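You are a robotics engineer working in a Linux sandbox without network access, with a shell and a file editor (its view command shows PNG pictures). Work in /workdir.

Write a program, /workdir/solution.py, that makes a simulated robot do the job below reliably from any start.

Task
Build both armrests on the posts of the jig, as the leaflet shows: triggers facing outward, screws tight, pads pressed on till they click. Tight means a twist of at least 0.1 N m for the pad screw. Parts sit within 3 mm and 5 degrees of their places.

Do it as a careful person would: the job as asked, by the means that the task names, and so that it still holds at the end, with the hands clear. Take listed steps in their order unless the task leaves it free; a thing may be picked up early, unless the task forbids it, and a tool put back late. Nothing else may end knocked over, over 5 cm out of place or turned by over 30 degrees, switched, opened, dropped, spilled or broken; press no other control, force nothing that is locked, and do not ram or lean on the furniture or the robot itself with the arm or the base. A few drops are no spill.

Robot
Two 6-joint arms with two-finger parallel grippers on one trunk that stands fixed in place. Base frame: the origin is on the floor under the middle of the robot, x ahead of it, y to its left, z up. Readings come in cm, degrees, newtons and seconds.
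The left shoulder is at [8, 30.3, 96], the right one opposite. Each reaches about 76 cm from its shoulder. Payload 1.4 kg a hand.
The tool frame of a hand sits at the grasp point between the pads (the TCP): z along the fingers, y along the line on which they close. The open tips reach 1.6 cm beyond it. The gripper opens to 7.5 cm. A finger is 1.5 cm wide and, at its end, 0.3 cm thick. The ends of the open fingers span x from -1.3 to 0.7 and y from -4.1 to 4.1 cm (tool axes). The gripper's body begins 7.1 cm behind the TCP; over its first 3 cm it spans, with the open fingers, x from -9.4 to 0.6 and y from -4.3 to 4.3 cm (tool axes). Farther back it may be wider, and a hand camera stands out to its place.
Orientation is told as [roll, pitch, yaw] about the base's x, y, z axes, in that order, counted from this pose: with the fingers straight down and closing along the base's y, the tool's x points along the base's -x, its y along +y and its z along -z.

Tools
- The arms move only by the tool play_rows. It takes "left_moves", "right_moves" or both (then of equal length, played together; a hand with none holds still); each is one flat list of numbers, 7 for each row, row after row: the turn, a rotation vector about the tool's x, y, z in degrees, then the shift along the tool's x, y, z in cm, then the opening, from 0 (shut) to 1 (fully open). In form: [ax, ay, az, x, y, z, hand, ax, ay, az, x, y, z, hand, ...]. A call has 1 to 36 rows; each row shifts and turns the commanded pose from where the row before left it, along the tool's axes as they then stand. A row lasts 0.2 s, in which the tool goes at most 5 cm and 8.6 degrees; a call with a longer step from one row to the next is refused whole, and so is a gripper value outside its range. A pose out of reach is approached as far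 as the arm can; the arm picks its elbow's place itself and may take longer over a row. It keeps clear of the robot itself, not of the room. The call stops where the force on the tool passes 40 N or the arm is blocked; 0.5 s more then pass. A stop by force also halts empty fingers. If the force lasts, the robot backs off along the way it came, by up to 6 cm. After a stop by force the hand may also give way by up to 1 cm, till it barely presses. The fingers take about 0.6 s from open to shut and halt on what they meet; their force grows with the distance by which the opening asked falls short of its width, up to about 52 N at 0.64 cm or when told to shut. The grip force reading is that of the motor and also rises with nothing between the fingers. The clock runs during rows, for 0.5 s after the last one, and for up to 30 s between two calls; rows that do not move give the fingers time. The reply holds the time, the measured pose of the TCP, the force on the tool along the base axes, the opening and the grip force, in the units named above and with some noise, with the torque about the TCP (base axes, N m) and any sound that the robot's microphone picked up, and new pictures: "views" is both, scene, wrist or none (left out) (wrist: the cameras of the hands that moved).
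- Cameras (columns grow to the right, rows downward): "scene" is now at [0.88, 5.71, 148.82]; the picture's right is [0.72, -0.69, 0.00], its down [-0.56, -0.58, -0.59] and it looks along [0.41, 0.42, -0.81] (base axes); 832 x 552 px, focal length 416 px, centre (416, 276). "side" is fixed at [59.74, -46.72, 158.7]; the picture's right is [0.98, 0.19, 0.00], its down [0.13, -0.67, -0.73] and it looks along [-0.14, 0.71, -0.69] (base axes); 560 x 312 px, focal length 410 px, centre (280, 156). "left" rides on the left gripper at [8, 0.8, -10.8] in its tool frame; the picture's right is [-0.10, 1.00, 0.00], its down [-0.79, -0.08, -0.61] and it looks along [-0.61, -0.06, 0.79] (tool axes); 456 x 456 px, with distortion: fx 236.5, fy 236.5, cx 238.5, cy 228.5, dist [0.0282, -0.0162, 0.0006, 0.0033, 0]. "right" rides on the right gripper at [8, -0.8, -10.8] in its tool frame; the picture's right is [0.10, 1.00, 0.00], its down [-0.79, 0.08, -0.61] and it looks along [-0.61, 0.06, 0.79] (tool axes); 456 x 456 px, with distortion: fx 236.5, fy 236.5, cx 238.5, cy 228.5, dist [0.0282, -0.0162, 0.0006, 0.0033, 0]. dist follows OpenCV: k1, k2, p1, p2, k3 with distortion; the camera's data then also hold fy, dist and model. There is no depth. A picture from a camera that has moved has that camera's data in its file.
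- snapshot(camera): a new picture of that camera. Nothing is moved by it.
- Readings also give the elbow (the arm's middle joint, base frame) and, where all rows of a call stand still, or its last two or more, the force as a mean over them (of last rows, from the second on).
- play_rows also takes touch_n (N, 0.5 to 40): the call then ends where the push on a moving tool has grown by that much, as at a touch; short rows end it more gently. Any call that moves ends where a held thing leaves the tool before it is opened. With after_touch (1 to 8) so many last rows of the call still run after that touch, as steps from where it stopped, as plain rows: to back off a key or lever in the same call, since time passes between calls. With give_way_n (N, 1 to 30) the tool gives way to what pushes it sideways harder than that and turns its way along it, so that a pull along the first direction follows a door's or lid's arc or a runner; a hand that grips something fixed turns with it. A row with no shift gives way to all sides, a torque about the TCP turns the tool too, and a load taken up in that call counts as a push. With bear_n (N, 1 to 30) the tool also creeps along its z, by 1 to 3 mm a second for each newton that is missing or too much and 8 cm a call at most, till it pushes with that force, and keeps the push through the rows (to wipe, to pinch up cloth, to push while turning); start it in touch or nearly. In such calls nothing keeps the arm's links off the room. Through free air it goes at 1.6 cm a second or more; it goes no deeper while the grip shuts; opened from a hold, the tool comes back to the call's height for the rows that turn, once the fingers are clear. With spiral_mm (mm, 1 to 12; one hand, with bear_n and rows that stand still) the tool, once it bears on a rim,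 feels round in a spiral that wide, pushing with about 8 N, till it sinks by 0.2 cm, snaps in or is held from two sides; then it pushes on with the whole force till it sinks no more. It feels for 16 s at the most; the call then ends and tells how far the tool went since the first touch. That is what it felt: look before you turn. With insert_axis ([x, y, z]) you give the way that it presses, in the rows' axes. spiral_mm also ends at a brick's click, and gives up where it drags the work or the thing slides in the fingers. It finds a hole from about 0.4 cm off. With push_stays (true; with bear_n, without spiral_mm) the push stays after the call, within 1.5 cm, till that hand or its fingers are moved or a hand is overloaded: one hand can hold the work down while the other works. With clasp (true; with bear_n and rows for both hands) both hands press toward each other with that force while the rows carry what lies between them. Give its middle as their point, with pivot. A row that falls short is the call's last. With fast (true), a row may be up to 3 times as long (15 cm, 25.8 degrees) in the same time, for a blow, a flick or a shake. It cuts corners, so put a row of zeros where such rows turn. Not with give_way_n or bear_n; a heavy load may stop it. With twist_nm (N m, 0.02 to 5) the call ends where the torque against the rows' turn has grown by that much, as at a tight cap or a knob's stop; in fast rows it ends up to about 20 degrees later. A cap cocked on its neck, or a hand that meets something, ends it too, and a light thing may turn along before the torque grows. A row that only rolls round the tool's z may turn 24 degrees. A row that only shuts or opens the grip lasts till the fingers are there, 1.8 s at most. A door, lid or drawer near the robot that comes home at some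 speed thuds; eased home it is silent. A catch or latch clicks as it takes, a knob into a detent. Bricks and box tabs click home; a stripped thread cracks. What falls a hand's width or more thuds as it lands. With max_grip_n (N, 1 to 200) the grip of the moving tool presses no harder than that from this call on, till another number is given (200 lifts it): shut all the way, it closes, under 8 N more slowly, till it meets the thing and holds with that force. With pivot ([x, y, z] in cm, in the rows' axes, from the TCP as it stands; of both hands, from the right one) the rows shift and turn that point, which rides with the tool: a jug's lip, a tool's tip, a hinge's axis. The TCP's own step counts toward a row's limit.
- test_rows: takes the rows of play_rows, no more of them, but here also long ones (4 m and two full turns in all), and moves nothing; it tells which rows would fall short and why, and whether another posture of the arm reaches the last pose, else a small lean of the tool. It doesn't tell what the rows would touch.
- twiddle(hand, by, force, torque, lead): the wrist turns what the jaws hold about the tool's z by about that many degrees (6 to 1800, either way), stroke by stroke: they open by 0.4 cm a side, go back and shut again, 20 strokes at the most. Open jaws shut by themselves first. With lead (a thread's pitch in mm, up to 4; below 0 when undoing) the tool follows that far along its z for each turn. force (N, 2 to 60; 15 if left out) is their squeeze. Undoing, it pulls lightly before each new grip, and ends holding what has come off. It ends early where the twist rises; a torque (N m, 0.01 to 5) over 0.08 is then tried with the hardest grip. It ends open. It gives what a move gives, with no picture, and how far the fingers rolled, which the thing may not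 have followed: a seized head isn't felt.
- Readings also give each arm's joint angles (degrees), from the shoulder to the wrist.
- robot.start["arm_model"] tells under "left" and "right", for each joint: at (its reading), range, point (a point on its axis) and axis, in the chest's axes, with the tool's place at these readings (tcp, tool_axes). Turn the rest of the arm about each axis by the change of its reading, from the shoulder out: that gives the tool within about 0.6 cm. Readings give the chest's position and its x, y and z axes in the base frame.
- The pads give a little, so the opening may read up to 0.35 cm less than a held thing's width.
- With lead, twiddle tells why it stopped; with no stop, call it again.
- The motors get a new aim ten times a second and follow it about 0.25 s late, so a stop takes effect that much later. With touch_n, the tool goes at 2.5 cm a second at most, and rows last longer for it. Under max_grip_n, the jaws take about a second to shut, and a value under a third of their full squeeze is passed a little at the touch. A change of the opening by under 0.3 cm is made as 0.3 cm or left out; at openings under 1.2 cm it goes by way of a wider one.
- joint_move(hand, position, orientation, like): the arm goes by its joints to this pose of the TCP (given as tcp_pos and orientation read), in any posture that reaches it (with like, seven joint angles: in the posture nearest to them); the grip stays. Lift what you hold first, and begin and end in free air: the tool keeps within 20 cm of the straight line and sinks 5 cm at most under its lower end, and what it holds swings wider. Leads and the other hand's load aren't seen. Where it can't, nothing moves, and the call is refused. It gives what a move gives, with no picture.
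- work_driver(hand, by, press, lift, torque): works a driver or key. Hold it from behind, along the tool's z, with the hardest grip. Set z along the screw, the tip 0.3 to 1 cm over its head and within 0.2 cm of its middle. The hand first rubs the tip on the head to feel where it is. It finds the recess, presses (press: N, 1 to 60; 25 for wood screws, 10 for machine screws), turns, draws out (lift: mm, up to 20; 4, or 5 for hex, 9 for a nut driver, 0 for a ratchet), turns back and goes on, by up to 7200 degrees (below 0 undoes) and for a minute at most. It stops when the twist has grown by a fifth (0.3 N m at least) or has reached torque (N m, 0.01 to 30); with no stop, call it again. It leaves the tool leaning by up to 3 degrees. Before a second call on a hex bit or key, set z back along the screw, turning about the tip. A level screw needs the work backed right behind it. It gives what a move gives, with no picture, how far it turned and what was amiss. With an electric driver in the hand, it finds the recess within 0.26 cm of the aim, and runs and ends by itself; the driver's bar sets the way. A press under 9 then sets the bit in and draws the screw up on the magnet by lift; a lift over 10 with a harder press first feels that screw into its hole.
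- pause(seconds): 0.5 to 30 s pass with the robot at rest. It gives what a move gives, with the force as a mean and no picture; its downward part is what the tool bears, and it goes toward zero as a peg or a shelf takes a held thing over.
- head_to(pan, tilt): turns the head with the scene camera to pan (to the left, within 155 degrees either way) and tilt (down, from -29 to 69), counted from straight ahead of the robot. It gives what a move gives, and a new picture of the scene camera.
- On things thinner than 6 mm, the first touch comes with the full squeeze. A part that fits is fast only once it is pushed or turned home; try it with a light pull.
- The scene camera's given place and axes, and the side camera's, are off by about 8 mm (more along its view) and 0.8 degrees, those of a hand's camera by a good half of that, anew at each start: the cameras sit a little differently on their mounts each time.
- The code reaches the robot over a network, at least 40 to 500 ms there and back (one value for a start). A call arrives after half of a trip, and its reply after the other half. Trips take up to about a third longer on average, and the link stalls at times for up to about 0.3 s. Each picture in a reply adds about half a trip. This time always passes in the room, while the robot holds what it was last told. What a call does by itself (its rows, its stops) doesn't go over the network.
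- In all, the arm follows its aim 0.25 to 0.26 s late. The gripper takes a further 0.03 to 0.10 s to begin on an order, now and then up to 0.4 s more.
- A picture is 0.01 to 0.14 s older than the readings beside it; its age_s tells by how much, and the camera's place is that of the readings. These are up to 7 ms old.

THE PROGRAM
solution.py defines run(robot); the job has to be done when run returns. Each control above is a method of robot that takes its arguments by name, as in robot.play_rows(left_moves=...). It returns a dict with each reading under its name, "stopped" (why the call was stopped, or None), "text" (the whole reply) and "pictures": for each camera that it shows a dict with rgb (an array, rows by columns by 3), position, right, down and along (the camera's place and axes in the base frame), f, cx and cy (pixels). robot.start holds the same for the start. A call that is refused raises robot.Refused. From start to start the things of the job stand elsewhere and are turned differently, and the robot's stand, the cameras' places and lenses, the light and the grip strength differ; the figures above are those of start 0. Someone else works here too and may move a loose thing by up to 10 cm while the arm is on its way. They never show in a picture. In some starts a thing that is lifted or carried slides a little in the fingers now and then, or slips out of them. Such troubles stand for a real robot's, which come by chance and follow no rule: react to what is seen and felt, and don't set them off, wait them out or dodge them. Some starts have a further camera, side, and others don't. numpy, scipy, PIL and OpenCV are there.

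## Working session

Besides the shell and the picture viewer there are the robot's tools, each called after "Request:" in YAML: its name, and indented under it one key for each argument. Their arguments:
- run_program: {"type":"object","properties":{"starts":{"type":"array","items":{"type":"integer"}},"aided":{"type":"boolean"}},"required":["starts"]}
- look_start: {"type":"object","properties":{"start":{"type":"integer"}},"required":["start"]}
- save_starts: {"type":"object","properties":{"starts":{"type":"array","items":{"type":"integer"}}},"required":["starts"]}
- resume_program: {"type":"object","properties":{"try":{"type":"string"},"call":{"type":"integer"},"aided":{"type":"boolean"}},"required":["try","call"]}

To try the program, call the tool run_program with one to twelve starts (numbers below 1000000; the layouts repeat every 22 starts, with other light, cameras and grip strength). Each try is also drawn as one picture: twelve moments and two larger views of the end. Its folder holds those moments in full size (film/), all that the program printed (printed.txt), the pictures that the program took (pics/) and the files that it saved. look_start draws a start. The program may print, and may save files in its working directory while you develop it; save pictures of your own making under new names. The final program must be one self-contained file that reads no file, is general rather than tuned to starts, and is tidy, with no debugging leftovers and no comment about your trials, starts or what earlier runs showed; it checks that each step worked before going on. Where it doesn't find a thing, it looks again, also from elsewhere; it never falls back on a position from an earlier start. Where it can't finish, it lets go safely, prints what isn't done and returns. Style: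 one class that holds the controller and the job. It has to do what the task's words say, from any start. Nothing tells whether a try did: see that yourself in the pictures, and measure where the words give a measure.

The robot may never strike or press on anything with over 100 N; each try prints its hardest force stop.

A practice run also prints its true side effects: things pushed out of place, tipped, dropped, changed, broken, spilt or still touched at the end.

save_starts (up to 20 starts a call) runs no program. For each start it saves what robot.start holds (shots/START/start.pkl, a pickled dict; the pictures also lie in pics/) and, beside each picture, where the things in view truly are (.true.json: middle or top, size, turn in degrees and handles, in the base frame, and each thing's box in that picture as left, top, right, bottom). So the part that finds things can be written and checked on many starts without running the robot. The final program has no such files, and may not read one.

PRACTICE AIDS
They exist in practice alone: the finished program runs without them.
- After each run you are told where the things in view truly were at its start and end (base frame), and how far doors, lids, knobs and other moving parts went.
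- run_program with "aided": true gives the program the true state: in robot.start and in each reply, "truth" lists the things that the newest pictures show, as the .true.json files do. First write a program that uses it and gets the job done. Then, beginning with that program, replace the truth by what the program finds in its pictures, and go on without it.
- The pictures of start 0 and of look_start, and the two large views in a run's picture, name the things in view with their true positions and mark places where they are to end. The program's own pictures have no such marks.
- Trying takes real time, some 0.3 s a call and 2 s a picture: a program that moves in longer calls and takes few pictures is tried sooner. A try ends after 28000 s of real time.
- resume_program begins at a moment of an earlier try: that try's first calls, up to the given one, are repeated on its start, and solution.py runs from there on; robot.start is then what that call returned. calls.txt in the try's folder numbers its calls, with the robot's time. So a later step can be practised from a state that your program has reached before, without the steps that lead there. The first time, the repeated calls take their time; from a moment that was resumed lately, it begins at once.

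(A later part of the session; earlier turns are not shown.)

View /workdir/runs/064_start24/film.png

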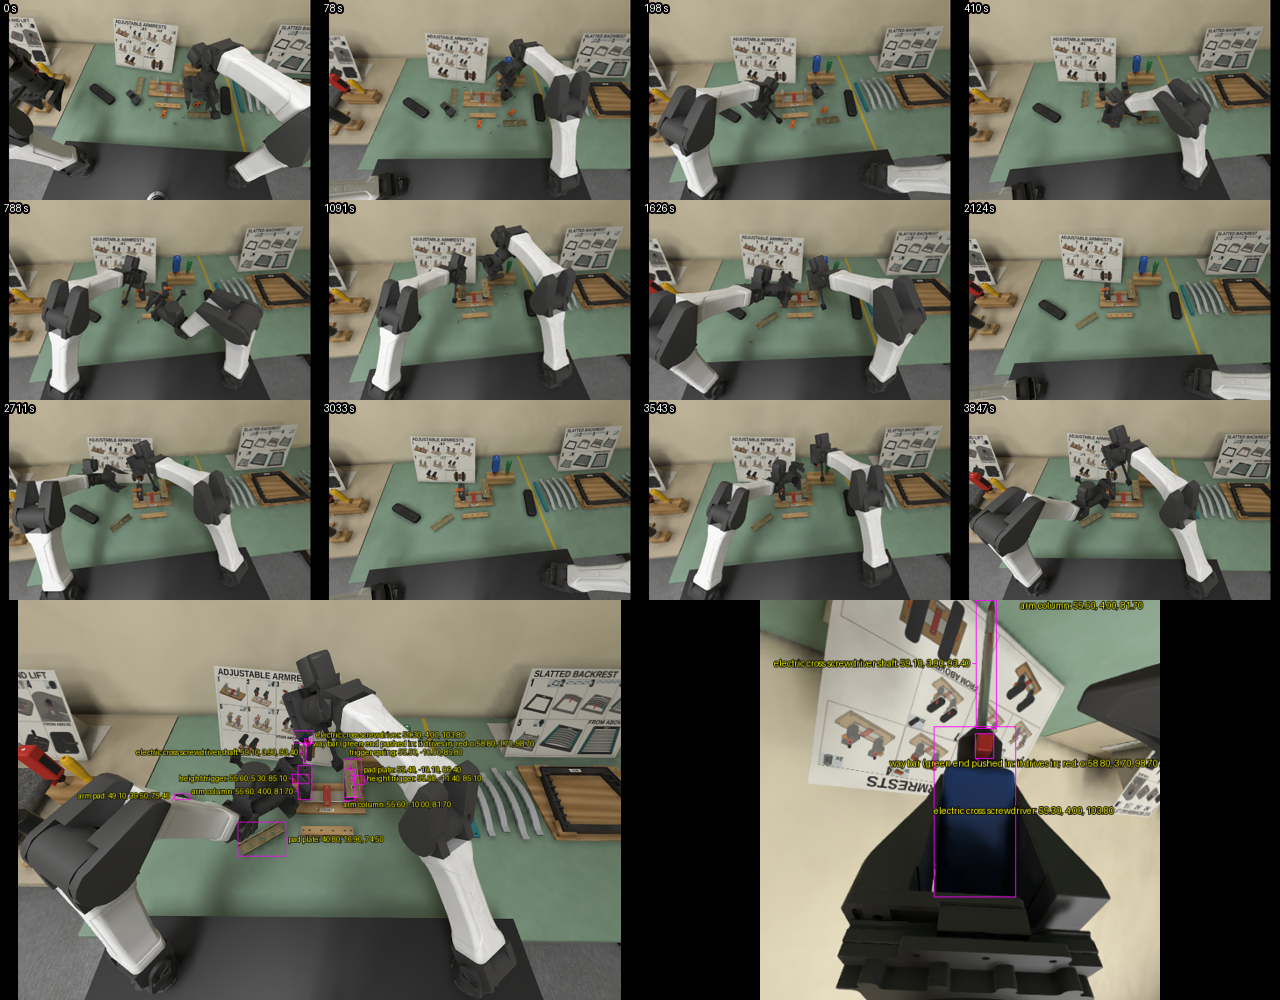

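```bash
cd /workdir && f(){ awk -v a=$2 -v b=$3 '$1>=a && $1<=b' runs/064_start$1/notes.txt | grep -v "settle\|probe \|measured\|hover\|CHECKP\|inspected" | sed -E 's/col\([^)]*\) //g; s/tri\([^)]*\) //g' | cut -c1-${4:-170}; }; f 28 35 44; f 28 140 144; f 28 568 601; echo; f 33 105 122; echo; f 38 128 150;  echo; f 40 440 560 | grep -v stock
```

```text
35 stock [52 29] [('pla', 49, 32, 0.74), ('scr', 52, 29, 0.65)]
35   truth 
35   truth 
35 GATHER screw [65 5.71] 3.60
36 stock [65 5.46] [('scr', 65, 6, 0.69)]
36 MOVE screw [65 5.71] left 7.82 None True [22 72 47 22 102 15] [56 46 100 -5.64 98 9.57]
37 pre-grasp [0.88 0.88] [0.26 0.05 0.01] [0.06 -0.00 0.05 0.01 0.02 -0.00]
41 gripped [-0.12 -0.05 0.02 -0.20 0.29 -0.11] 0.00 37.80
42 TROUBLE the screw is not in the fingers
42   truth 
42 NARROW left [22 70 43 28 102 15] [-115 12 72 62 90 0.00]
144 TROUBLE the left arm was stopped: out of reach
144   truth col(55.7 -0.3 87.7 y-90 t0)
568 stock [62 4.24] [('scr', 62, 5, 0.69)]
568 TROUBLE no grasp brings the screw to its place
568   truth spr(55.3 13.9 86.4 y-96 t111) pla(63.5 13.3 80.6 y-90 t65) spr(55.7 -0.1 85.8 y167 t0) pla(55.6 -0.1 86.4 y-91 t0) scr(52.0 0.0 86.3 y116 t0) scr(59.2 -0.1 86
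571 stock [50 6.00] [('pad', 54, 48, 0.73), ('pad', 55, -33, 0.71), ('scr', 77, -36, 0.19), ('scr', 69, -34, 0.17), ('scr', 46, -36, 0.17), ('scr', 29, -36, 0.15), ('spr'
571   truth spr(55.3 13.9 86.4 y-96 t111) pla(63.5 13.3 80.6 y-90 t65) spr(55.7 -0.1 85.8 y167 t0) pla(55.6 -0.1 86.4 y-91 t0) scr(52.0 0.0 86.3 y116 t0) scr(59.2 -0.1 86
573 stock [62 4.24] [('scr', 62, 5, 0.69)]
573 TROUBLE no grasp brings the screw to its place
573   truth spr(55.3 13.9 86.4 y-96 t111) pla(63.5 13.3 80.6 y-90 t65) spr(55.7 -0.1 85.8 y167 t0) pla(55.6 -0.1 86.4 y-91 t0) scr(52.0 0.0 86.3 y116 t0) scr(59.2 -0.1 86
576 stock [50 6.00] [('pad', 54, 48, 0.73), ('pad', 55, -33, 0.71), ('scr', 76, -36, 0.18), ('scr', 46, -36, 0.16), ('spr', 66, 50, 0.34), ('spr', 71, 12, 0.34), ('spr', 
576   truth spr(55.3 13.9 86.4 y-96 t111) pla(63.5 13.3 80.6 y-90 t65) spr(55.7 -0.1 85.8 y167 t0) pla(55.6 -0.1 86.4 y-91 t0) scr(52.0 0.0 86.3 y116 t0) scr(59.2 -0.1 86
578 stock [62 4.24] [('scr', 66, 4, 0.45)]
578 MOVE screw [66 3.57] left 15.76 None True [22 80 31 29 94 5.28] [26 19 149 -9.13 55 -56]
579 pre-grasp [0.05] [0.10 0.21 0.00] [0.00 -0.01 0.00 0.00 0.00 -0.00]
579 TROUBLE the screw is no longer where it was
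579   truth spr(55.3 13.9 86.4 y-96 t111) pla(63.5 13.3 80.6 y-90 t65) spr(55.7 -0.1 85.8 y167 t0) pla(55.6 -0.1 86.4 y-91 t0) scr(52.0 0.0 86.3 y116 t0) scr(59.2 -0.1 86
587 stock [50 6.00] [('pad', 54, 48, 0.73), ('pad', 55, -33, 0.71), ('scr', 68, 12, 0.21), ('scr', 76, -36, 0.17), ('scr', 29, -36, 0.17), ('scr', 46, -36, 0.16), ('spr',
589 stock [68 12] [('scr', 62, 5, 0.63)]
589   truth spr(55.3 13.9 86.4 y-96 t111) pla(63.5 13.3 80.6 y-90 t65) spr(55.7 -0.1 85.8 y167 t0) pla(55.6 -0.1 86.4 y-91 t0) scr(52.0 0.0 86.3 y116 t0) scr(59.2 -0.1 86
590 stock [62 4.74] []
591 stock [62 4.74] []
594 stock [50 6.00] [('pad', 54, 48, 0.73), ('pad', 55, -33, 0.71), ('scr', 66, 11, 0.17), ('scr', 46, -36, 0.17), ('scr', 68, 12, 0.16), ('spr', 72, 10, 0.28), ('spr', 7
595 stock [66 11] []
597 stock [46 -36] [('pad', 55, -33, 0.74)]
600 stock [65 0.06] [('scr', 62, 4, 0.56)]
601 stock [62 4.02] [('scr', 62, 4, 0.56)]
601 TROUBLE no grasp brings the screw to its place
601   truth spr(55.3 13.9 86.4 y-96 t111) pla(63.5 13.3 80.6 y-90 t65) spr(55.7 -0.1 85.8 y167 t0) pla(55.6 -0.1 86.4 y-91 t0) scr(52.0 0.0 86.3 y116 t0) scr(59.2 -0.1 86
601 HALTED
601 END t=1991 real=1843 cpu=262

116 gripped [0.03 -0.02 -0.07 -0.21 0.59 -0.22] 0.00 38.90
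117 TROUBLE the column is not in the fingers
117   truth col(55.6 4.0 81.7 y90 t0)
119 stock [50 -2.07] [('pad', 47, 40, 0.74), ('pad', 47, -42, 0.79), ('pla', 56, 18, 0.82), ('pla', 49, -32, 0.8), ('tri', 35, -8, 0.83), ('tri', 41, -22, 0.7), ('scr', 2
120 stock [39 7.89] [('scr', 36, -3, 0.64), ('scr', 41, 12, 0.57), ('spr', 44, 19, 0.55)]
122 stock [37 -2.11] [('tri', 35, -8, 0.86), ('scr', 36, -3, 0.64)]

128 INSERTED column 0.93 [0.04 -0.02]
128   truth col(55.6 14.0 81.7 y90 t0)
130 stock [28 -21] [('tri', 28, -21, 0.74)]
130 MOVE trigger [28 -21] right 5.56 None False [23 40 112 48 89 0.19] [61 59 72 66 98 -26]
131 pre-grasp [0.83] [0.15 0.03 0.01] [-0.02 0.00 0.08 -0.04 0.13 -0.01]
136 gripped [0.01 0.01 -0.04 -0.07 0.14 0.01] 0.00 0.00
137 TROUBLE the trigger is not in the fingers
137   truth col(55.6 14.0 81.7 y90 t0)
139 stock [51 7.10] [('pad', 59, 39, 0.68), ('pad', 61, -30, 0.61), ('pla', 38, 30, 0.62), ('pla', 56, -22, 0.53), ('tri', 38, -3, 0.75), ('tri', 20, -24, 0.45), ('scr', 
140 stock [20 -24] [('tri', 19, -24, 0.64)]
140   truth col(55.6 14.0 81.7 y90 t0)
141 stock [38 -3.13] [('tri', 38, -3, 0.78), ('scr', 43, -10, 0.56), ('spr', 33, 8, 0.69)]
141 MOVE trigger [38 -3.08] right 3.46 (-1, 'trigger') False [50 35 117 6.22 123 55] [34 46 71 29 111 29]
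142 pre-grasp [0.88] [-0.19 -0.04 0.01] [0.07 0.00 0.10 0.08 0.05 -0.06]
146 gripped [0.02 -0.05 0.00 0.06 0.05 0.07] 4.82 27.20

451 probed [0.00 0.07 0.51] [0.00 0.00]
460 down [0.03 0.02 0.42]
464 INSERTED plate 0.81 [0.06 0.09]
464   truth spr(53.4 32.3 85.8 y121 t0) pla(43.5 42.1 86.4 y-44 t0) spr(43.5 42.2 85.8 y13 t0) pla(53.4 32.2 86.4 y-45 t0)
467 TROUBLE no grasp brings the screw to its place
467   truth spr(53.4 32.3 85.8 y121 t0) pla(43.5 42.1 86.4 y-44 t0) pla(53.4 32.2 86.4 y-45 t0)
469   truth spr(53.4 32.3 85.8 y121 t0) pla(43.5 42.1 86.4 y-44 t0) pla(53.4 32.2 86.4 y-45 t0)
471 MOVE screw [52 6.08] left 6.48 None False [24 62 61 49 64 -72] [18 14 152 -9.59 78 -25]
472 pre-grasp [0.87 0.77] [-0.12 -0.38 0.01] [0.05 0.00 0.04 -0.00 0.03 -0.00]
478 gripped [0.02 0.01 0.04 0.57 -0.00 -0.08] 0.97 26.80
485   truth spr(53.4 32.3 85.8 y121 t0) pla(43.5 42.1 86.4 y-44 t0) pla(53.4 32.2 86.4 y-45 t0)
486 MOVE screw [70 28] left 8.81 None True [7.47 74 46 23 116 30] [-4.37 23 143 3.66 46 -76]
487 pre-grasp [0.48 0.29] [0.27 0.46 0.01] [0.06 -0.01 0.02 -0.00 0.02 0.01]
487 TROUBLE the screw is no longer where it was
487   truth spr(53.4 32.3 85.8 y121 t0) pla(43.5 42.1 86.4 y-44 t0) pla(53.4 32.2 86.4 y-45 t0)
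490 NARROW left [7.33 66 37 36 117 30] [-115 12 72 62 90 0.00]
495   truth spr(53.4 32.3 85.8 y121 t0) pla(43.5 42.1 86.4 y-44 t0) pla(53.4 32.2 86.4 y-45 t0)
496 MOVE screw [70 28] left 8.77 None True [7.25 73 48 21 116 29] [56 36 118 22 135 83]
497 pre-grasp [0.58 0.36] [0.30 0.30 0.01] [0.08 -0.01 0.05 -0.01 0.03 0.01]
503 gripped [0.12 0.07 0.02 -0.28 0.70 0.22] 0.00 13.30
504 TROUBLE the screw is not in the fingers
504   truth spr(53.4 32.3 85.8 y121 t0) pla(43.5 42.1 86.4 y-44 t0) pla(53.4 32.2 86.4 y-45 t0)
557   truth pla(43.5 42.1 86.4 y-44 t0) pla(53.4 32.2 86.4 y-45 t0)
559 TROUBLE no grasp brings the screw to its place
559   truth pla(43.5 42.1 86.4 y-44 t0) pla(53.4 32.2 86.4 y-45 t0)
```

```bash
cd /workdir && cat > t4.py <<'E'
from off2 import *
import re
from multiprocessing import Pool
def one(run):
    N=open(run+'/notes.txt').read().split('\n');out=[];L=None
    for k,l in enumerate(N):
        if ' MOVE screw' in l and ' True ' in l:
            g=[x for x in N[k:k+40] if ' gripped' in x or 'TROUBLE' in x]
            if not g or 'gripped' not in g[0]: continue
            if L is None: L=pickle.load(open(run+'/log.pkl','rb'))
            n=int(g[0].split()[0]);h='left' if ' left ' in l else 'right';w=float(g[0].split()[-2])
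            d=L[n][2];p=np.array(d[h+'_tcp_pos']);r,pi,y=d[h+'_orientation'];T=rot(Z,y)@rot(Y,pi)@rot(X,r)@FINGERS_DOWN
            def near(rng):
                for j in rng:
                    S=[t for t in L[j][2].get('truth') or [] if t['name']=='pad screw' and norm(np.array(t['centre'][:2])-p[:2])<5]
                    if S and L[j][2].get('pictures'): return min(S,key=lambda t:norm(np.array(t['centre'][:2])-p[:2]))
            t=near(range(n-1,0,-1))
            if t: out.append('%s@%d tw%d tilt%d st%d w%.2f'%(run[5:].replace('_start','_'),n,abs((np.degrees(np.arctan2(T[1,1],T[0,1]))-t['yaw'])%180-90),np.degrees(np.arccos(-T[2,2])),t['tilt'],w))
    return out
if __name__=='__main__':
    runs=[r for r in sorted(glob.glob('runs/0[56]*')) if int(r[5:8])>=54]
    print('\n'.join(sorted(sum(Pool(2).map(one,runs),[]),key=lambda s:int(s.split()[1][2:]))))
E
timeout 550 python3 t4.py; f(){ awk -v a=$2 -v b=$3 '$1>=a && $1<=b' runs/064_start$1/notes.txt | grep -v "probe \|measured\|hover\|CHECKP\|inspected" | cut -c1-${4:-170}; }; f 33 100 117; f 28 529 566 | grep "truth\|MOVE\|INSER\|NARR" | sed -E 's/col\([^)]*\) //g; s/tri\([^)]*\) //g'
```

```text
056_15@94 tw2 tilt28 st78 w0.30
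064_23@416 tw5 tilt44 st78 w0.03
054_1@433 tw8 tilt43 st78 w0.99
064_40@73 tw9 tilt41 st78 w0.99
060_15@51 tw13 tilt25 st78 w0.99
064_31@464 tw15 tilt37 st90 w0.35
060_7@67 tw16 tilt40 st77 w0.99
054_9@558 tw18 tilt37 st90 w0.34
056_22@517 tw18 tilt18 st78 w0.93
060_18@81 tw20 tilt40 st78 w0.98
056_22@80 tw22 tilt28 st78 w0.30
064_23@432 tw25 tilt26 st78 w1.82
060_17@507 tw26 tilt38 st180 w0.32
056_7@44 tw32 tilt30 st77 w0.99
056_15@503 tw52 tilt36 st78 w1.77
060_15@710 tw52 tilt36 st78 w1.74
054_9@536 tw54 tilt45 st78 w0.31
064_31@410 tw54 tilt45 st78 w0.30
056_32@769 tw55 tilt48 st78 w0.31
064_25@454 tw55 tilt28 st78 w1.79
060_12@471 tw61 tilt38 st180 w0.35
064_40@503 tw70 tilt47 st78 w0.00
054_11@451 tw79 tilt36 st78 w0.99
054_6@555 tw79 tilt41 st78 w0.00
056_18@74 tw80 tilt47 st78 w0.35
060_21@93 tw82 tilt34 st78 w0.99
064_43@41 tw82 tilt34 st78 w1.00
060_14@47 tw83 tilt40 st78 w0.00
064_28@41 tw83 tilt41 st78 w0.00
056_14@49 tw84 tilt40 st78 w0.00
054_10@65 tw87 tilt18 st78 w0.64
056_32@50 tw89 tilt28 st78 w0.97
102 stock [35 5.88] [('col', 40, 5, 0.54)]
102 MOVE column [40 5.21] left 3.76 None False [26 50 78 55 66 82] [50 36 104 58 106 -41]
103 pre-grasp [0.54] [-0.13 0.06 0.00] [-0.01 -0.01 0.01 0.00 -0.01 -0.01]
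105   settle [0.20 -0.17 -1.70 1.46 -0.13 -0.31] [26 49 76 58 64 80]
106   settle [-0.34 0.18 -1.67 2.53 1.26 -0.47] [26 49 76 56 64 80]
107   settle [-0.04 0.06 -1.60 2.06 0.09 -0.52] [26 49 76 58 64 80]
108   settle [-0.17 0.14 -1.57 2.42 0.82 -1.00] [26 49 77 56 64 81]
109   settle [-0.18 0.14 -1.57 2.42 0.80 -0.95] [26 49 77 56 64 81]
110   settle [-0.17 0.17 -1.55 2.32 0.69 -0.76] [26 49 77 56 64 81]
111   settle [-0.48 0.39 -1.47 2.36 0.78 -0.50] [26 50 75 57 64 80]
112   settle [0.35 -1.29 6.20 -9.03 -1.66 3.49] [28 56 80 54 73 79]
113   settle [0.94 -1.30 4.79 -6.80 -4.20 1.97] [27 55 79 56 70 80]
114   settle [0.39 -0.31 0.59 -1.18 -0.11 0.24] [26 50 79 55 67 80]
116 gripped [0.03 -0.02 -0.07 -0.21 0.59 -0.22] 0.00 38.90
117 TROUBLE the column is not in the fingers
117   truth col(55.6 4.0 81.7 y90 t0)
529   truth spr(55.3 13.9 86.4 y-96 t111) pla(63.5 13.3 80.6 y-90 t65) tri(55.6 15.3 85
532   truth spr(55.3 13.9 86.4 y-96 t111) pla(63.5 13.3 80.6 y-90 t65) tri(55.6 15.3 85
533 MOVE screw [27 -13] right 3.09 (-1, -3.6) False [60 54 96 57 113 -38] [38 42 79 20 107 21]
565 INSERTED screw 0.76 [0.13 0.74]
565   truth spr(55.3 13.9 86.4 y-96 t111) pla(63.5 13.3 80.6 y-90 t65) tri(55.6 15.3 85
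```

```bash
cd /workdir && f(){ awk -v a=$2 -v b=$3 '$1>=a && $1<=b' runs/064_start$1/notes.txt | grep -v "probe \|settle\|measured\|hover\|CHECKP" | cut -c1-${4:-170}; }; f 28 478 528 400| grep "truth\|MOVE\|INSER\|NARR\|grip" | sed -E 's/col\([^)]*\) //g; s/tri\([^)]*\) //g' | cut -c1-200; f 33 34 103 | grep "MOVE\|stock\|grip" | cut -c1-200; f 43 778 816 | grep -v truth; python3 mo.py 4 300 064_33:103 064_43:803 064_43:804 064_43:808 064_43:811 064_43:814
```

```text
480 INSERTED screw 0.74 [0.22 0.73]
480   truth spr(55.3 13.9 86.4 y-96 t111) pla(63.5 13.3 80.6 y-90 t65) spr(55.6 -0.1 85.8 y164 t0) pla(55.6 -0.1 86.4 y-90 t0) scr(58.8 14.0 86.3 y-164 t48)
482 MOVE screw [32 -4.81] right 3.87 (-1, 3.6) False [42 61 68 63 86 13] [38 49 84 -13 123 18]
488 gripped [-0.03 -0.00 0.02 0.10 0.00 -0.06] 0.95 29.30
511 INSERTED screw 0.79 [0.08 0.73]
511   truth spr(55.3 13.9 86.4 y-96 t111) pla(63.5 13.3 80.6 y-90 t65) spr(55.5 -0.1 85.8 y164 t0) pla(55.6 -0.1 86.4 y-91 t0) scr(59.2 -0.1 86.3 y164 t0) scr(58.8 14.0 86.3 y-164 t48)
514 MOVE screw [52 29] left 6.14 None False [-1.60 55 74 42 89 -7.35] [62 58 67 45 88 -11]
519 gripped [-0.03 0.05 -0.07 -0.16 -0.00 0.19] 0.95 29.80
528   truth pla(63.5 13.3 80.6 y-90 t65) spr(55.5 -0.1 85.8 y164 t0) pla(55.6 -0.1 86.4 y-91 t0) scr(59.2 -0.1 86.3 y164 t0) scr(58.8 14.0 86.3 y-164 t48)
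35 stock [49 -32] [('pad', 47, -42, 0.79), ('pla', 49, -32, 0.8)]
37 stock [47 0.32] [('scr', 47, 0, 0.69)]
37 MOVE screw [47 0.01] right 4.48 None False [31 56 73 38 73 -51] [56 35 113 11 89 0.04]
45 gripped [-0.06 -0.04 -0.02 -0.41 0.49 0.17] 0.96 28.60
58 stock [30 15] [('col', 30, 16, 0.66)]
58 MOVE column [30 16] left 3.67 None False [26 40 95 63 81 25] [29 40 94 47 69 85]
63 gripped [0.02 -0.01 -0.00 0.59 -0.38 -0.41] 3.77 50.20
72 stock [57 -20] [('col', 57, -20, 0.53)]
72 MOVE column [57 -20] right 2.23 (1, 'column') False [21 60 57 62 137 87] [40 47 76 18 120 33]
77 gripped [0.02 -0.03 -0.05 0.17 -0.24 0.05] 3.74 49.70
102 stock [35 5.88] [('col', 40, 5, 0.54)]
102 MOVE column [40 5.21] left 3.76 None False [26 50 78 55 66 82] [50 36 104 58 106 -41]
780 stock [61 -21] [('pad', 65, -18, 0.77)]
780 MOVE pad [65 -18] right 3.77 (-1, 'pad') False [12 51 95 -14 88 -0.68] [48 57 52 35 123 36]
781 pre-grasp [1.00] [-0.01 0.10 0.01] [0.08 -0.01 0.07 -0.10 -0.17 0.12]
788 gripped [-0.01 -0.03 -0.05 -0.24 -0.53 0.17] 5.27 29.70
804 pad [1.21 0.45]
804 down [-1.12 0.02 0.35]
808 inspected [132 0.08 115 0.57] [-0.30 0.14 0.52 -0.42 -2.03 -0.55]
808 INSERTED pad 0.31 [0.35 0.57]
811 inspected [129 0.16 127 0.77] [-0.22 0.09 0.66 0.50 -1.94 -0.22]
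811 INSERTED pad 0.46 [0.23 0.72]
814 inspected [132 0.27 127 0.74] [-0.06 0.09 0.80 0.04 -2.73 0.44]
814 INSERTED pad 0.50 [0.10 0.81]
816 pre-grasp [0.17] [-0.04 -0.09 -0.02] [-0.17 0.01 -0.14 0.01 -0.32 -0.02]
816 TROUBLE the pad is no longer where it was
```

View /workdir/v/b.png

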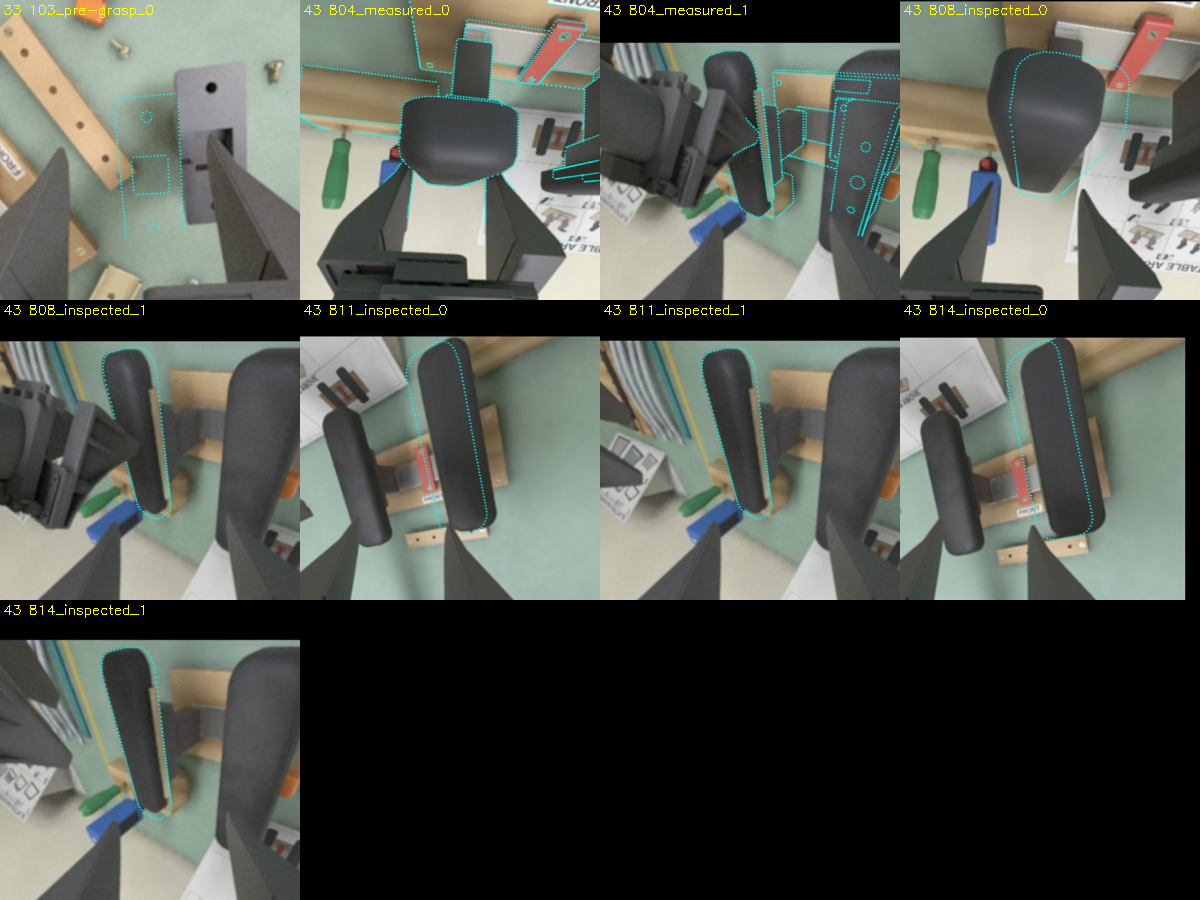

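```bash
cd /workdir && f(){ awk -v a=$2 -v b=$3 '$1>=a && $1<=b' runs/064_start$1/notes.txt | grep -v "probe \|settle\|hover\|CHECKP" | sed -E 's/col\([^)]*\) //g; s/tri\([^)]*\) //g' | cut -c1-${4:-170}; }; f 28 440 480; ls runs/064_start28/o4[3-8]*measured_1* runs/064_start28/o4[3-8]*insp*_1* | sed 's/.*\/o//; s/_.*//' | tr '\n' ' '
```

```text
442 measured [149 0.98 209 0.89 12 0.92 35 0.46] [0.02 -0.00 -0.03 -0.28 0.14 0.10] [-0.03 0.01 -0.04 0.01 -0.11 -0.08] [-0.01 -0.00 0.01 0.03 -0.01 0.00] [0.05 0.08 -0.0
442 down [0.02 0.05 0.30]
446 inspected [167 0.95 240 0.85] [0.03 -0.06 -0.03 -0.05 1.54 -0.31]
446 INSERTED plate 0.89 [0.08 -0.02]
446   truth spr(55.5 14.0 85.8 y-63 t0) pla(55.4 14.0 86.4 y-90 t0) spr(55.6 -0.1 85.8 y164 t0) pla(55.6 -0.1 86.4 y-90 t0)
448 stock [43 22] [('scr', 43, 23, 0.71), ('scr', 52, 29, 0.65)]
448 MOVE screw [43 23] left 3.04 (1, -3.6) False [-12 59 84 55 58 58] [17 37 87 14 95 6.08]
449 pre-grasp [0.89 0.84] [-0.20 0.12 -0.00] [0.01 -0.01 -0.01 0.00 0.01 0.01]
453 gripped [-0.07 0.05 0.07 -0.59 0.46 -0.09] 0.95 27.00
458 measured [19 0.95 3.00 0.67 6.00 1.00 24 0.67] [-0.07 0.00 -0.00 0.47 0.99 -0.01] [-0.01 -0.14 0.13 0.29 0.28 0.17] [-0.08 0.04 0.14 -0.32 -0.31 0.00] [0.06 -0.01 -0.
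465 measured [19 1.00 4.00 1.00 7.00 1.00 24 0.54] [-0.00 0.00 -0.02 -0.39 0.98 -0.03] [-0.00 0.12 0.06 0.00 0.06 -0.19] [0.03 -0.06 -0.06 -0.01 0.12 0.02] [0.07 -0.01 -0
468 measured [19 1.00 4.00 0.50 12 0.92 24 0.75] [-0.04 0.00 -0.02 -0.34 -0.11 -0.01] [-0.01 0.03 -0.01 -0.07 -0.01 0.04] [0.02 0.01 -0.01 0.01 0.00 0.02] [0.07 -0.01 -0.
470 probed [-0.04 -0.28 1.40] [0.04 0.14]
472 measured [20 0.55 5.00 0.80 12 1.00 24 0.75] [0.06 0.02 0.12 0.20 -0.09 0.11] [-0.08 0.05 -0.04 -0.02 -0.35 -0.07] [0.03 0.04 0.00 0.06 -0.01 0.00] [0.08 -0.05 -0.01 
473 rubbed [-0.00 -0.37 1.64] [-0.03 0.09] [-0.01 0.51 1.44]
475 measured [17 0.82 3.00 0.67 12 0.92 23 0.91] [-0.00 0.03 -0.09 0.40 0.92 0.15] [0.05 0.11 -0.01 -0.07 0.32 -0.06] [0.04 0.01 -0.03 0.07 -0.03 0.06] [0.03 -0.01 -0.02 
476 rubbed [0.19 0.56 1.19] [0.00 0.00] [0.12 0.51 0.76]
476 down [0.12 0.51 0.76]
480 inspected [15 0.60 8.00 1.00] [0.04 -0.15 0.05 -3.59 1.62 0.18]
480 INSERTED screw 0.74 [0.22 0.73]
480   truth spr(55.3 13.9 86.4 y-96 t111) pla(63.5 13.3 80.6 y-90 t65) spr(55.6 -0.1 85.8 y164 t0) pla(55.6 -0.1 86.4 y-90 t0) scr(58.8 14.0 86.3 y-164 t48)
432 437 442 446 458 465 468 472 475 480 
```

```bash
cd /workdir && python3 mo.py 4 300 064_28:468 064_28:472 064_28:475 064_28:480; python3 - <<'E'
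import pickle,numpy as np
L=pickle.load(open('/workdir/runs/064_start28/log.pkl','rb'))
for i in range(466,481):
    c,k,d,s=L[i]
    T=[(t['name'][4:],t['centre'],t['tilt']) for t in d.get('truth') or [] if t['name'] in('pad screw','pad plate') and t['centre'][1]>10 and t['centre'][2]>79]
    print(i,c,len(k.get('left_moves',[]))//7,d.get('left_tcp_pos'),d.get('left_opening'),d.get('left_wrist_force'),T if d.get('pictures') else '')
E
```

```text
466 play_rows 8 [58.12, 14.22, 89.59] 0.95 [-1.3, 0.8, -0.8] 
467 snapshot 0 None None None [('plate', [55.4, 14.0, 86.4], 0), ('screw', [59.0, 14.1, 87.5], 1)]
468 snapshot 0 None None None [('plate', [55.4, 14.0, 86.4], 0), ('screw', [59.0, 14.1, 87.5], 1)]
469 play_rows 6 [58.03, 14.15, 88.91] 0.95 [-0.5, 0.4, -0.3] 
470 play_rows 6 [58.38, 14.12, 89.18] 0.97 [-1.8, 0.3, 2.2] 
471 snapshot 0 None None None [('plate', [63.0, 14.2, 85.0], 30), ('screw', [59.9, 13.9, 87.3], 37)]
472 snapshot 0 None None None [('plate', [63.0, 14.2, 85.0], 31), ('screw', [59.9, 13.9, 87.3], 37)]
473 play_rows 28 [57.59, 14.11, 89.01] 0.95 [3.9, -0.7, 0.8] 
474 snapshot 0 None None None [('plate', [63.5, 13.2, 80.6], 65), ('screw', [59.1, 14.1, 87.1], 39)]
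475 snapshot 0 None None None [('plate', [63.5, 13.2, 80.6], 65), ('screw', [59.0, 14.0, 87.1], 39)]
476 play_rows 28 [57.64, 14.06, 88.55] 0.95 [-1.3, -0.8, 0.3] 
477 play_rows 3 [57.65, 14.05, 88.55] 1.85 [-1.7, 0.4, -0.2] 
478 play_rows 13 [57.56, 14.14, 92.24] 1.85 [-1.0, 0.2, -0.4] 
479 snapshot 0 None None None [('plate', [63.5, 13.3, 80.6], 65), ('screw', [58.8, 14.0, 86.3], 48)]
480 snapshot 0 None None None [('plate', [63.5, 13.3, 80.6], 65), ('screw', [58.8, 14.0, 86.3], 48)]
```

View /workdir/v/b.png

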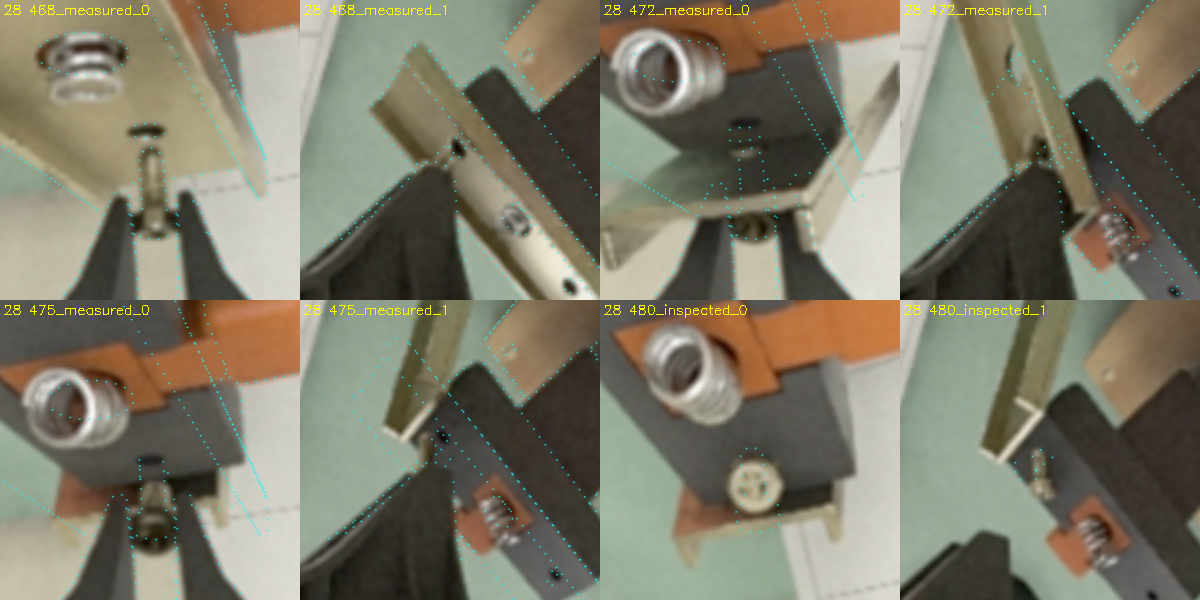

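```bash
cd /workdir && cat off2.py && ls runs/064_start33/*.pkl runs/064_start38/*.pkl | head -20 | tr '\n' ' '
```

```text
from dv import *
import devb
class R: start={}
def load(state): return Dev(R,state)
def restore(D,L,i,cams):
    """put D into the state at log index i, with pictures from neighbouring snapshots"""
    for h,a in D.arms.items():
        s=L[i][3][h];a.read=s['read'];a.slack=s['slack'];a.base=s['base'];a.width=s['width'];a.offset=s['offset']
    D.reply={'pictures':{k:v for j in cams for k,v in L[j][2]['pictures'].items()}}
def pairs(L): return [i for i in range(1,len(L)-1) if L[i][0]==L[i+1][0]=='snapshot' and L[i-1][0]!='snapshot']
def view_at(D,L,i):
    restore(D,L,i,[i]);n=[k for k in L[i][2]['pictures'] if k in('left','right')][0]
    return D.views(D.arms[n])[0]
def loadrun(run,state):
    f=sorted(glob.glob('runs/%s/state_%s*.pkl'%(run,state)))[0];D=load(f);D.out=sys.stdout
    return D,pickle.load(open('runs/%s/log.pkl'%run,'rb'))
runs/064_start33/log.pkl runs/064_start33/state_0025.pkl runs/064_start33/state_0035.pkl runs/064_start33/state_0070.pkl runs/064_start33/state_0099.pkl runs/064_start33/state_0117.pkl runs/064_start33/state_0186.pkl runs/064_start33/state_0245.pkl runs/064_start33/state_0306.pkl runs/064_start33/state_0364.pkl runs/064_start33/state_0409.pkl runs/064_start33/state_0500.pkl runs/064_start33/state_0554.pkl runs/064_start33/state_0608.pkl runs/064_start33/state_0658.pkl runs/064_start33/state_0727.pkl runs/064_start33/state_0776.pkl runs/064_start33/state_0832.pkl runs/064_start33/state_0882.pkl runs/064_start33/state_inventory.pkl 
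```

```bash
cd /workdir && cat > t5.py <<'E'
from off2 import *
D,L=loadrun('064_start33','0099')
v=view_at(D,L,102)
c=[t for t in D.loose('column')][0];print(fmt(c.pose[:2,3]),yaw_of(c.pose))
known=[t for t in D.things if not t.loose or norm(t.pose[:2,3]-c.pose[:2,3])>13]
v.hand.sigma=None
for sc,p in detect(v,'column',known,top_of(c),13,4,9):
    p2,sh=recognise(v,'column',p,known);print(sc,fmt(p[:2,3]),yaw_of(p),sh,fmt(p2[:2,3]))
print([(t['centre'],t['yaw']) for t in L[102][2]['truth'] if t['name']=='arm column'])
im=overlay(v,[c],sc=1.2);al=cv2.resize((255*likeness(v.colour,'column')).astype(np.uint8),im.shape[1::-1])
cv2.imwrite('v/b.png',np.hstack([im,np.dstack([al]*3)]))
D,L=loadrun('064_start38','0191')
t=D.loose('trigger')[0];print(fmt(t.pose[:2,3]),yaw_of(t.pose))
r=list(twisted_grasps(t));C=D.pick_costs(t,r);print(np.isfinite(C).sum(1),C.min(1))
for a in D.arms.values():
    T=t.pose@np.array([g.approach for g in r]);q=inverse(a,T);ok=joint_room(q)>0
    g=box_gap(place_beads(forward(a.nominal,q[ok]-a.offset),BULK),*TRUNK);print(a.name,ok.sum(),np.sort(g)[-5:],[fmt(x) for x in q[ok][np.argsort(g)[-3:]]])
E
python3 t5.py
```

```text
[35 5.88] -30.00000000000003
0.5367354154586792 [39 5.08] 153.0 0.5894039735099338 [40 5.21]
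[([35.6, 5.2, 78.2], -30.0), ([55.6, 4.0, 81.7], 90.0)]
[19 -24] -73.26720090140086
[0 0] [inf inf]
left 93 [-0.85 -0.64 -0.53 -0.02  0.27] ['[64 82 30 65 60 95]', '[64 79 38 56 30 -82]', '[63 81 37 56 25 -83]']
right 99 [-1.71 -1.53 -1.49 -1.39 -1.26] ['[22 38 129 44 86 5.06]', '[29 38 128 44 90 -1.61]', '[36 37 129 43 94 -8.27]']
```

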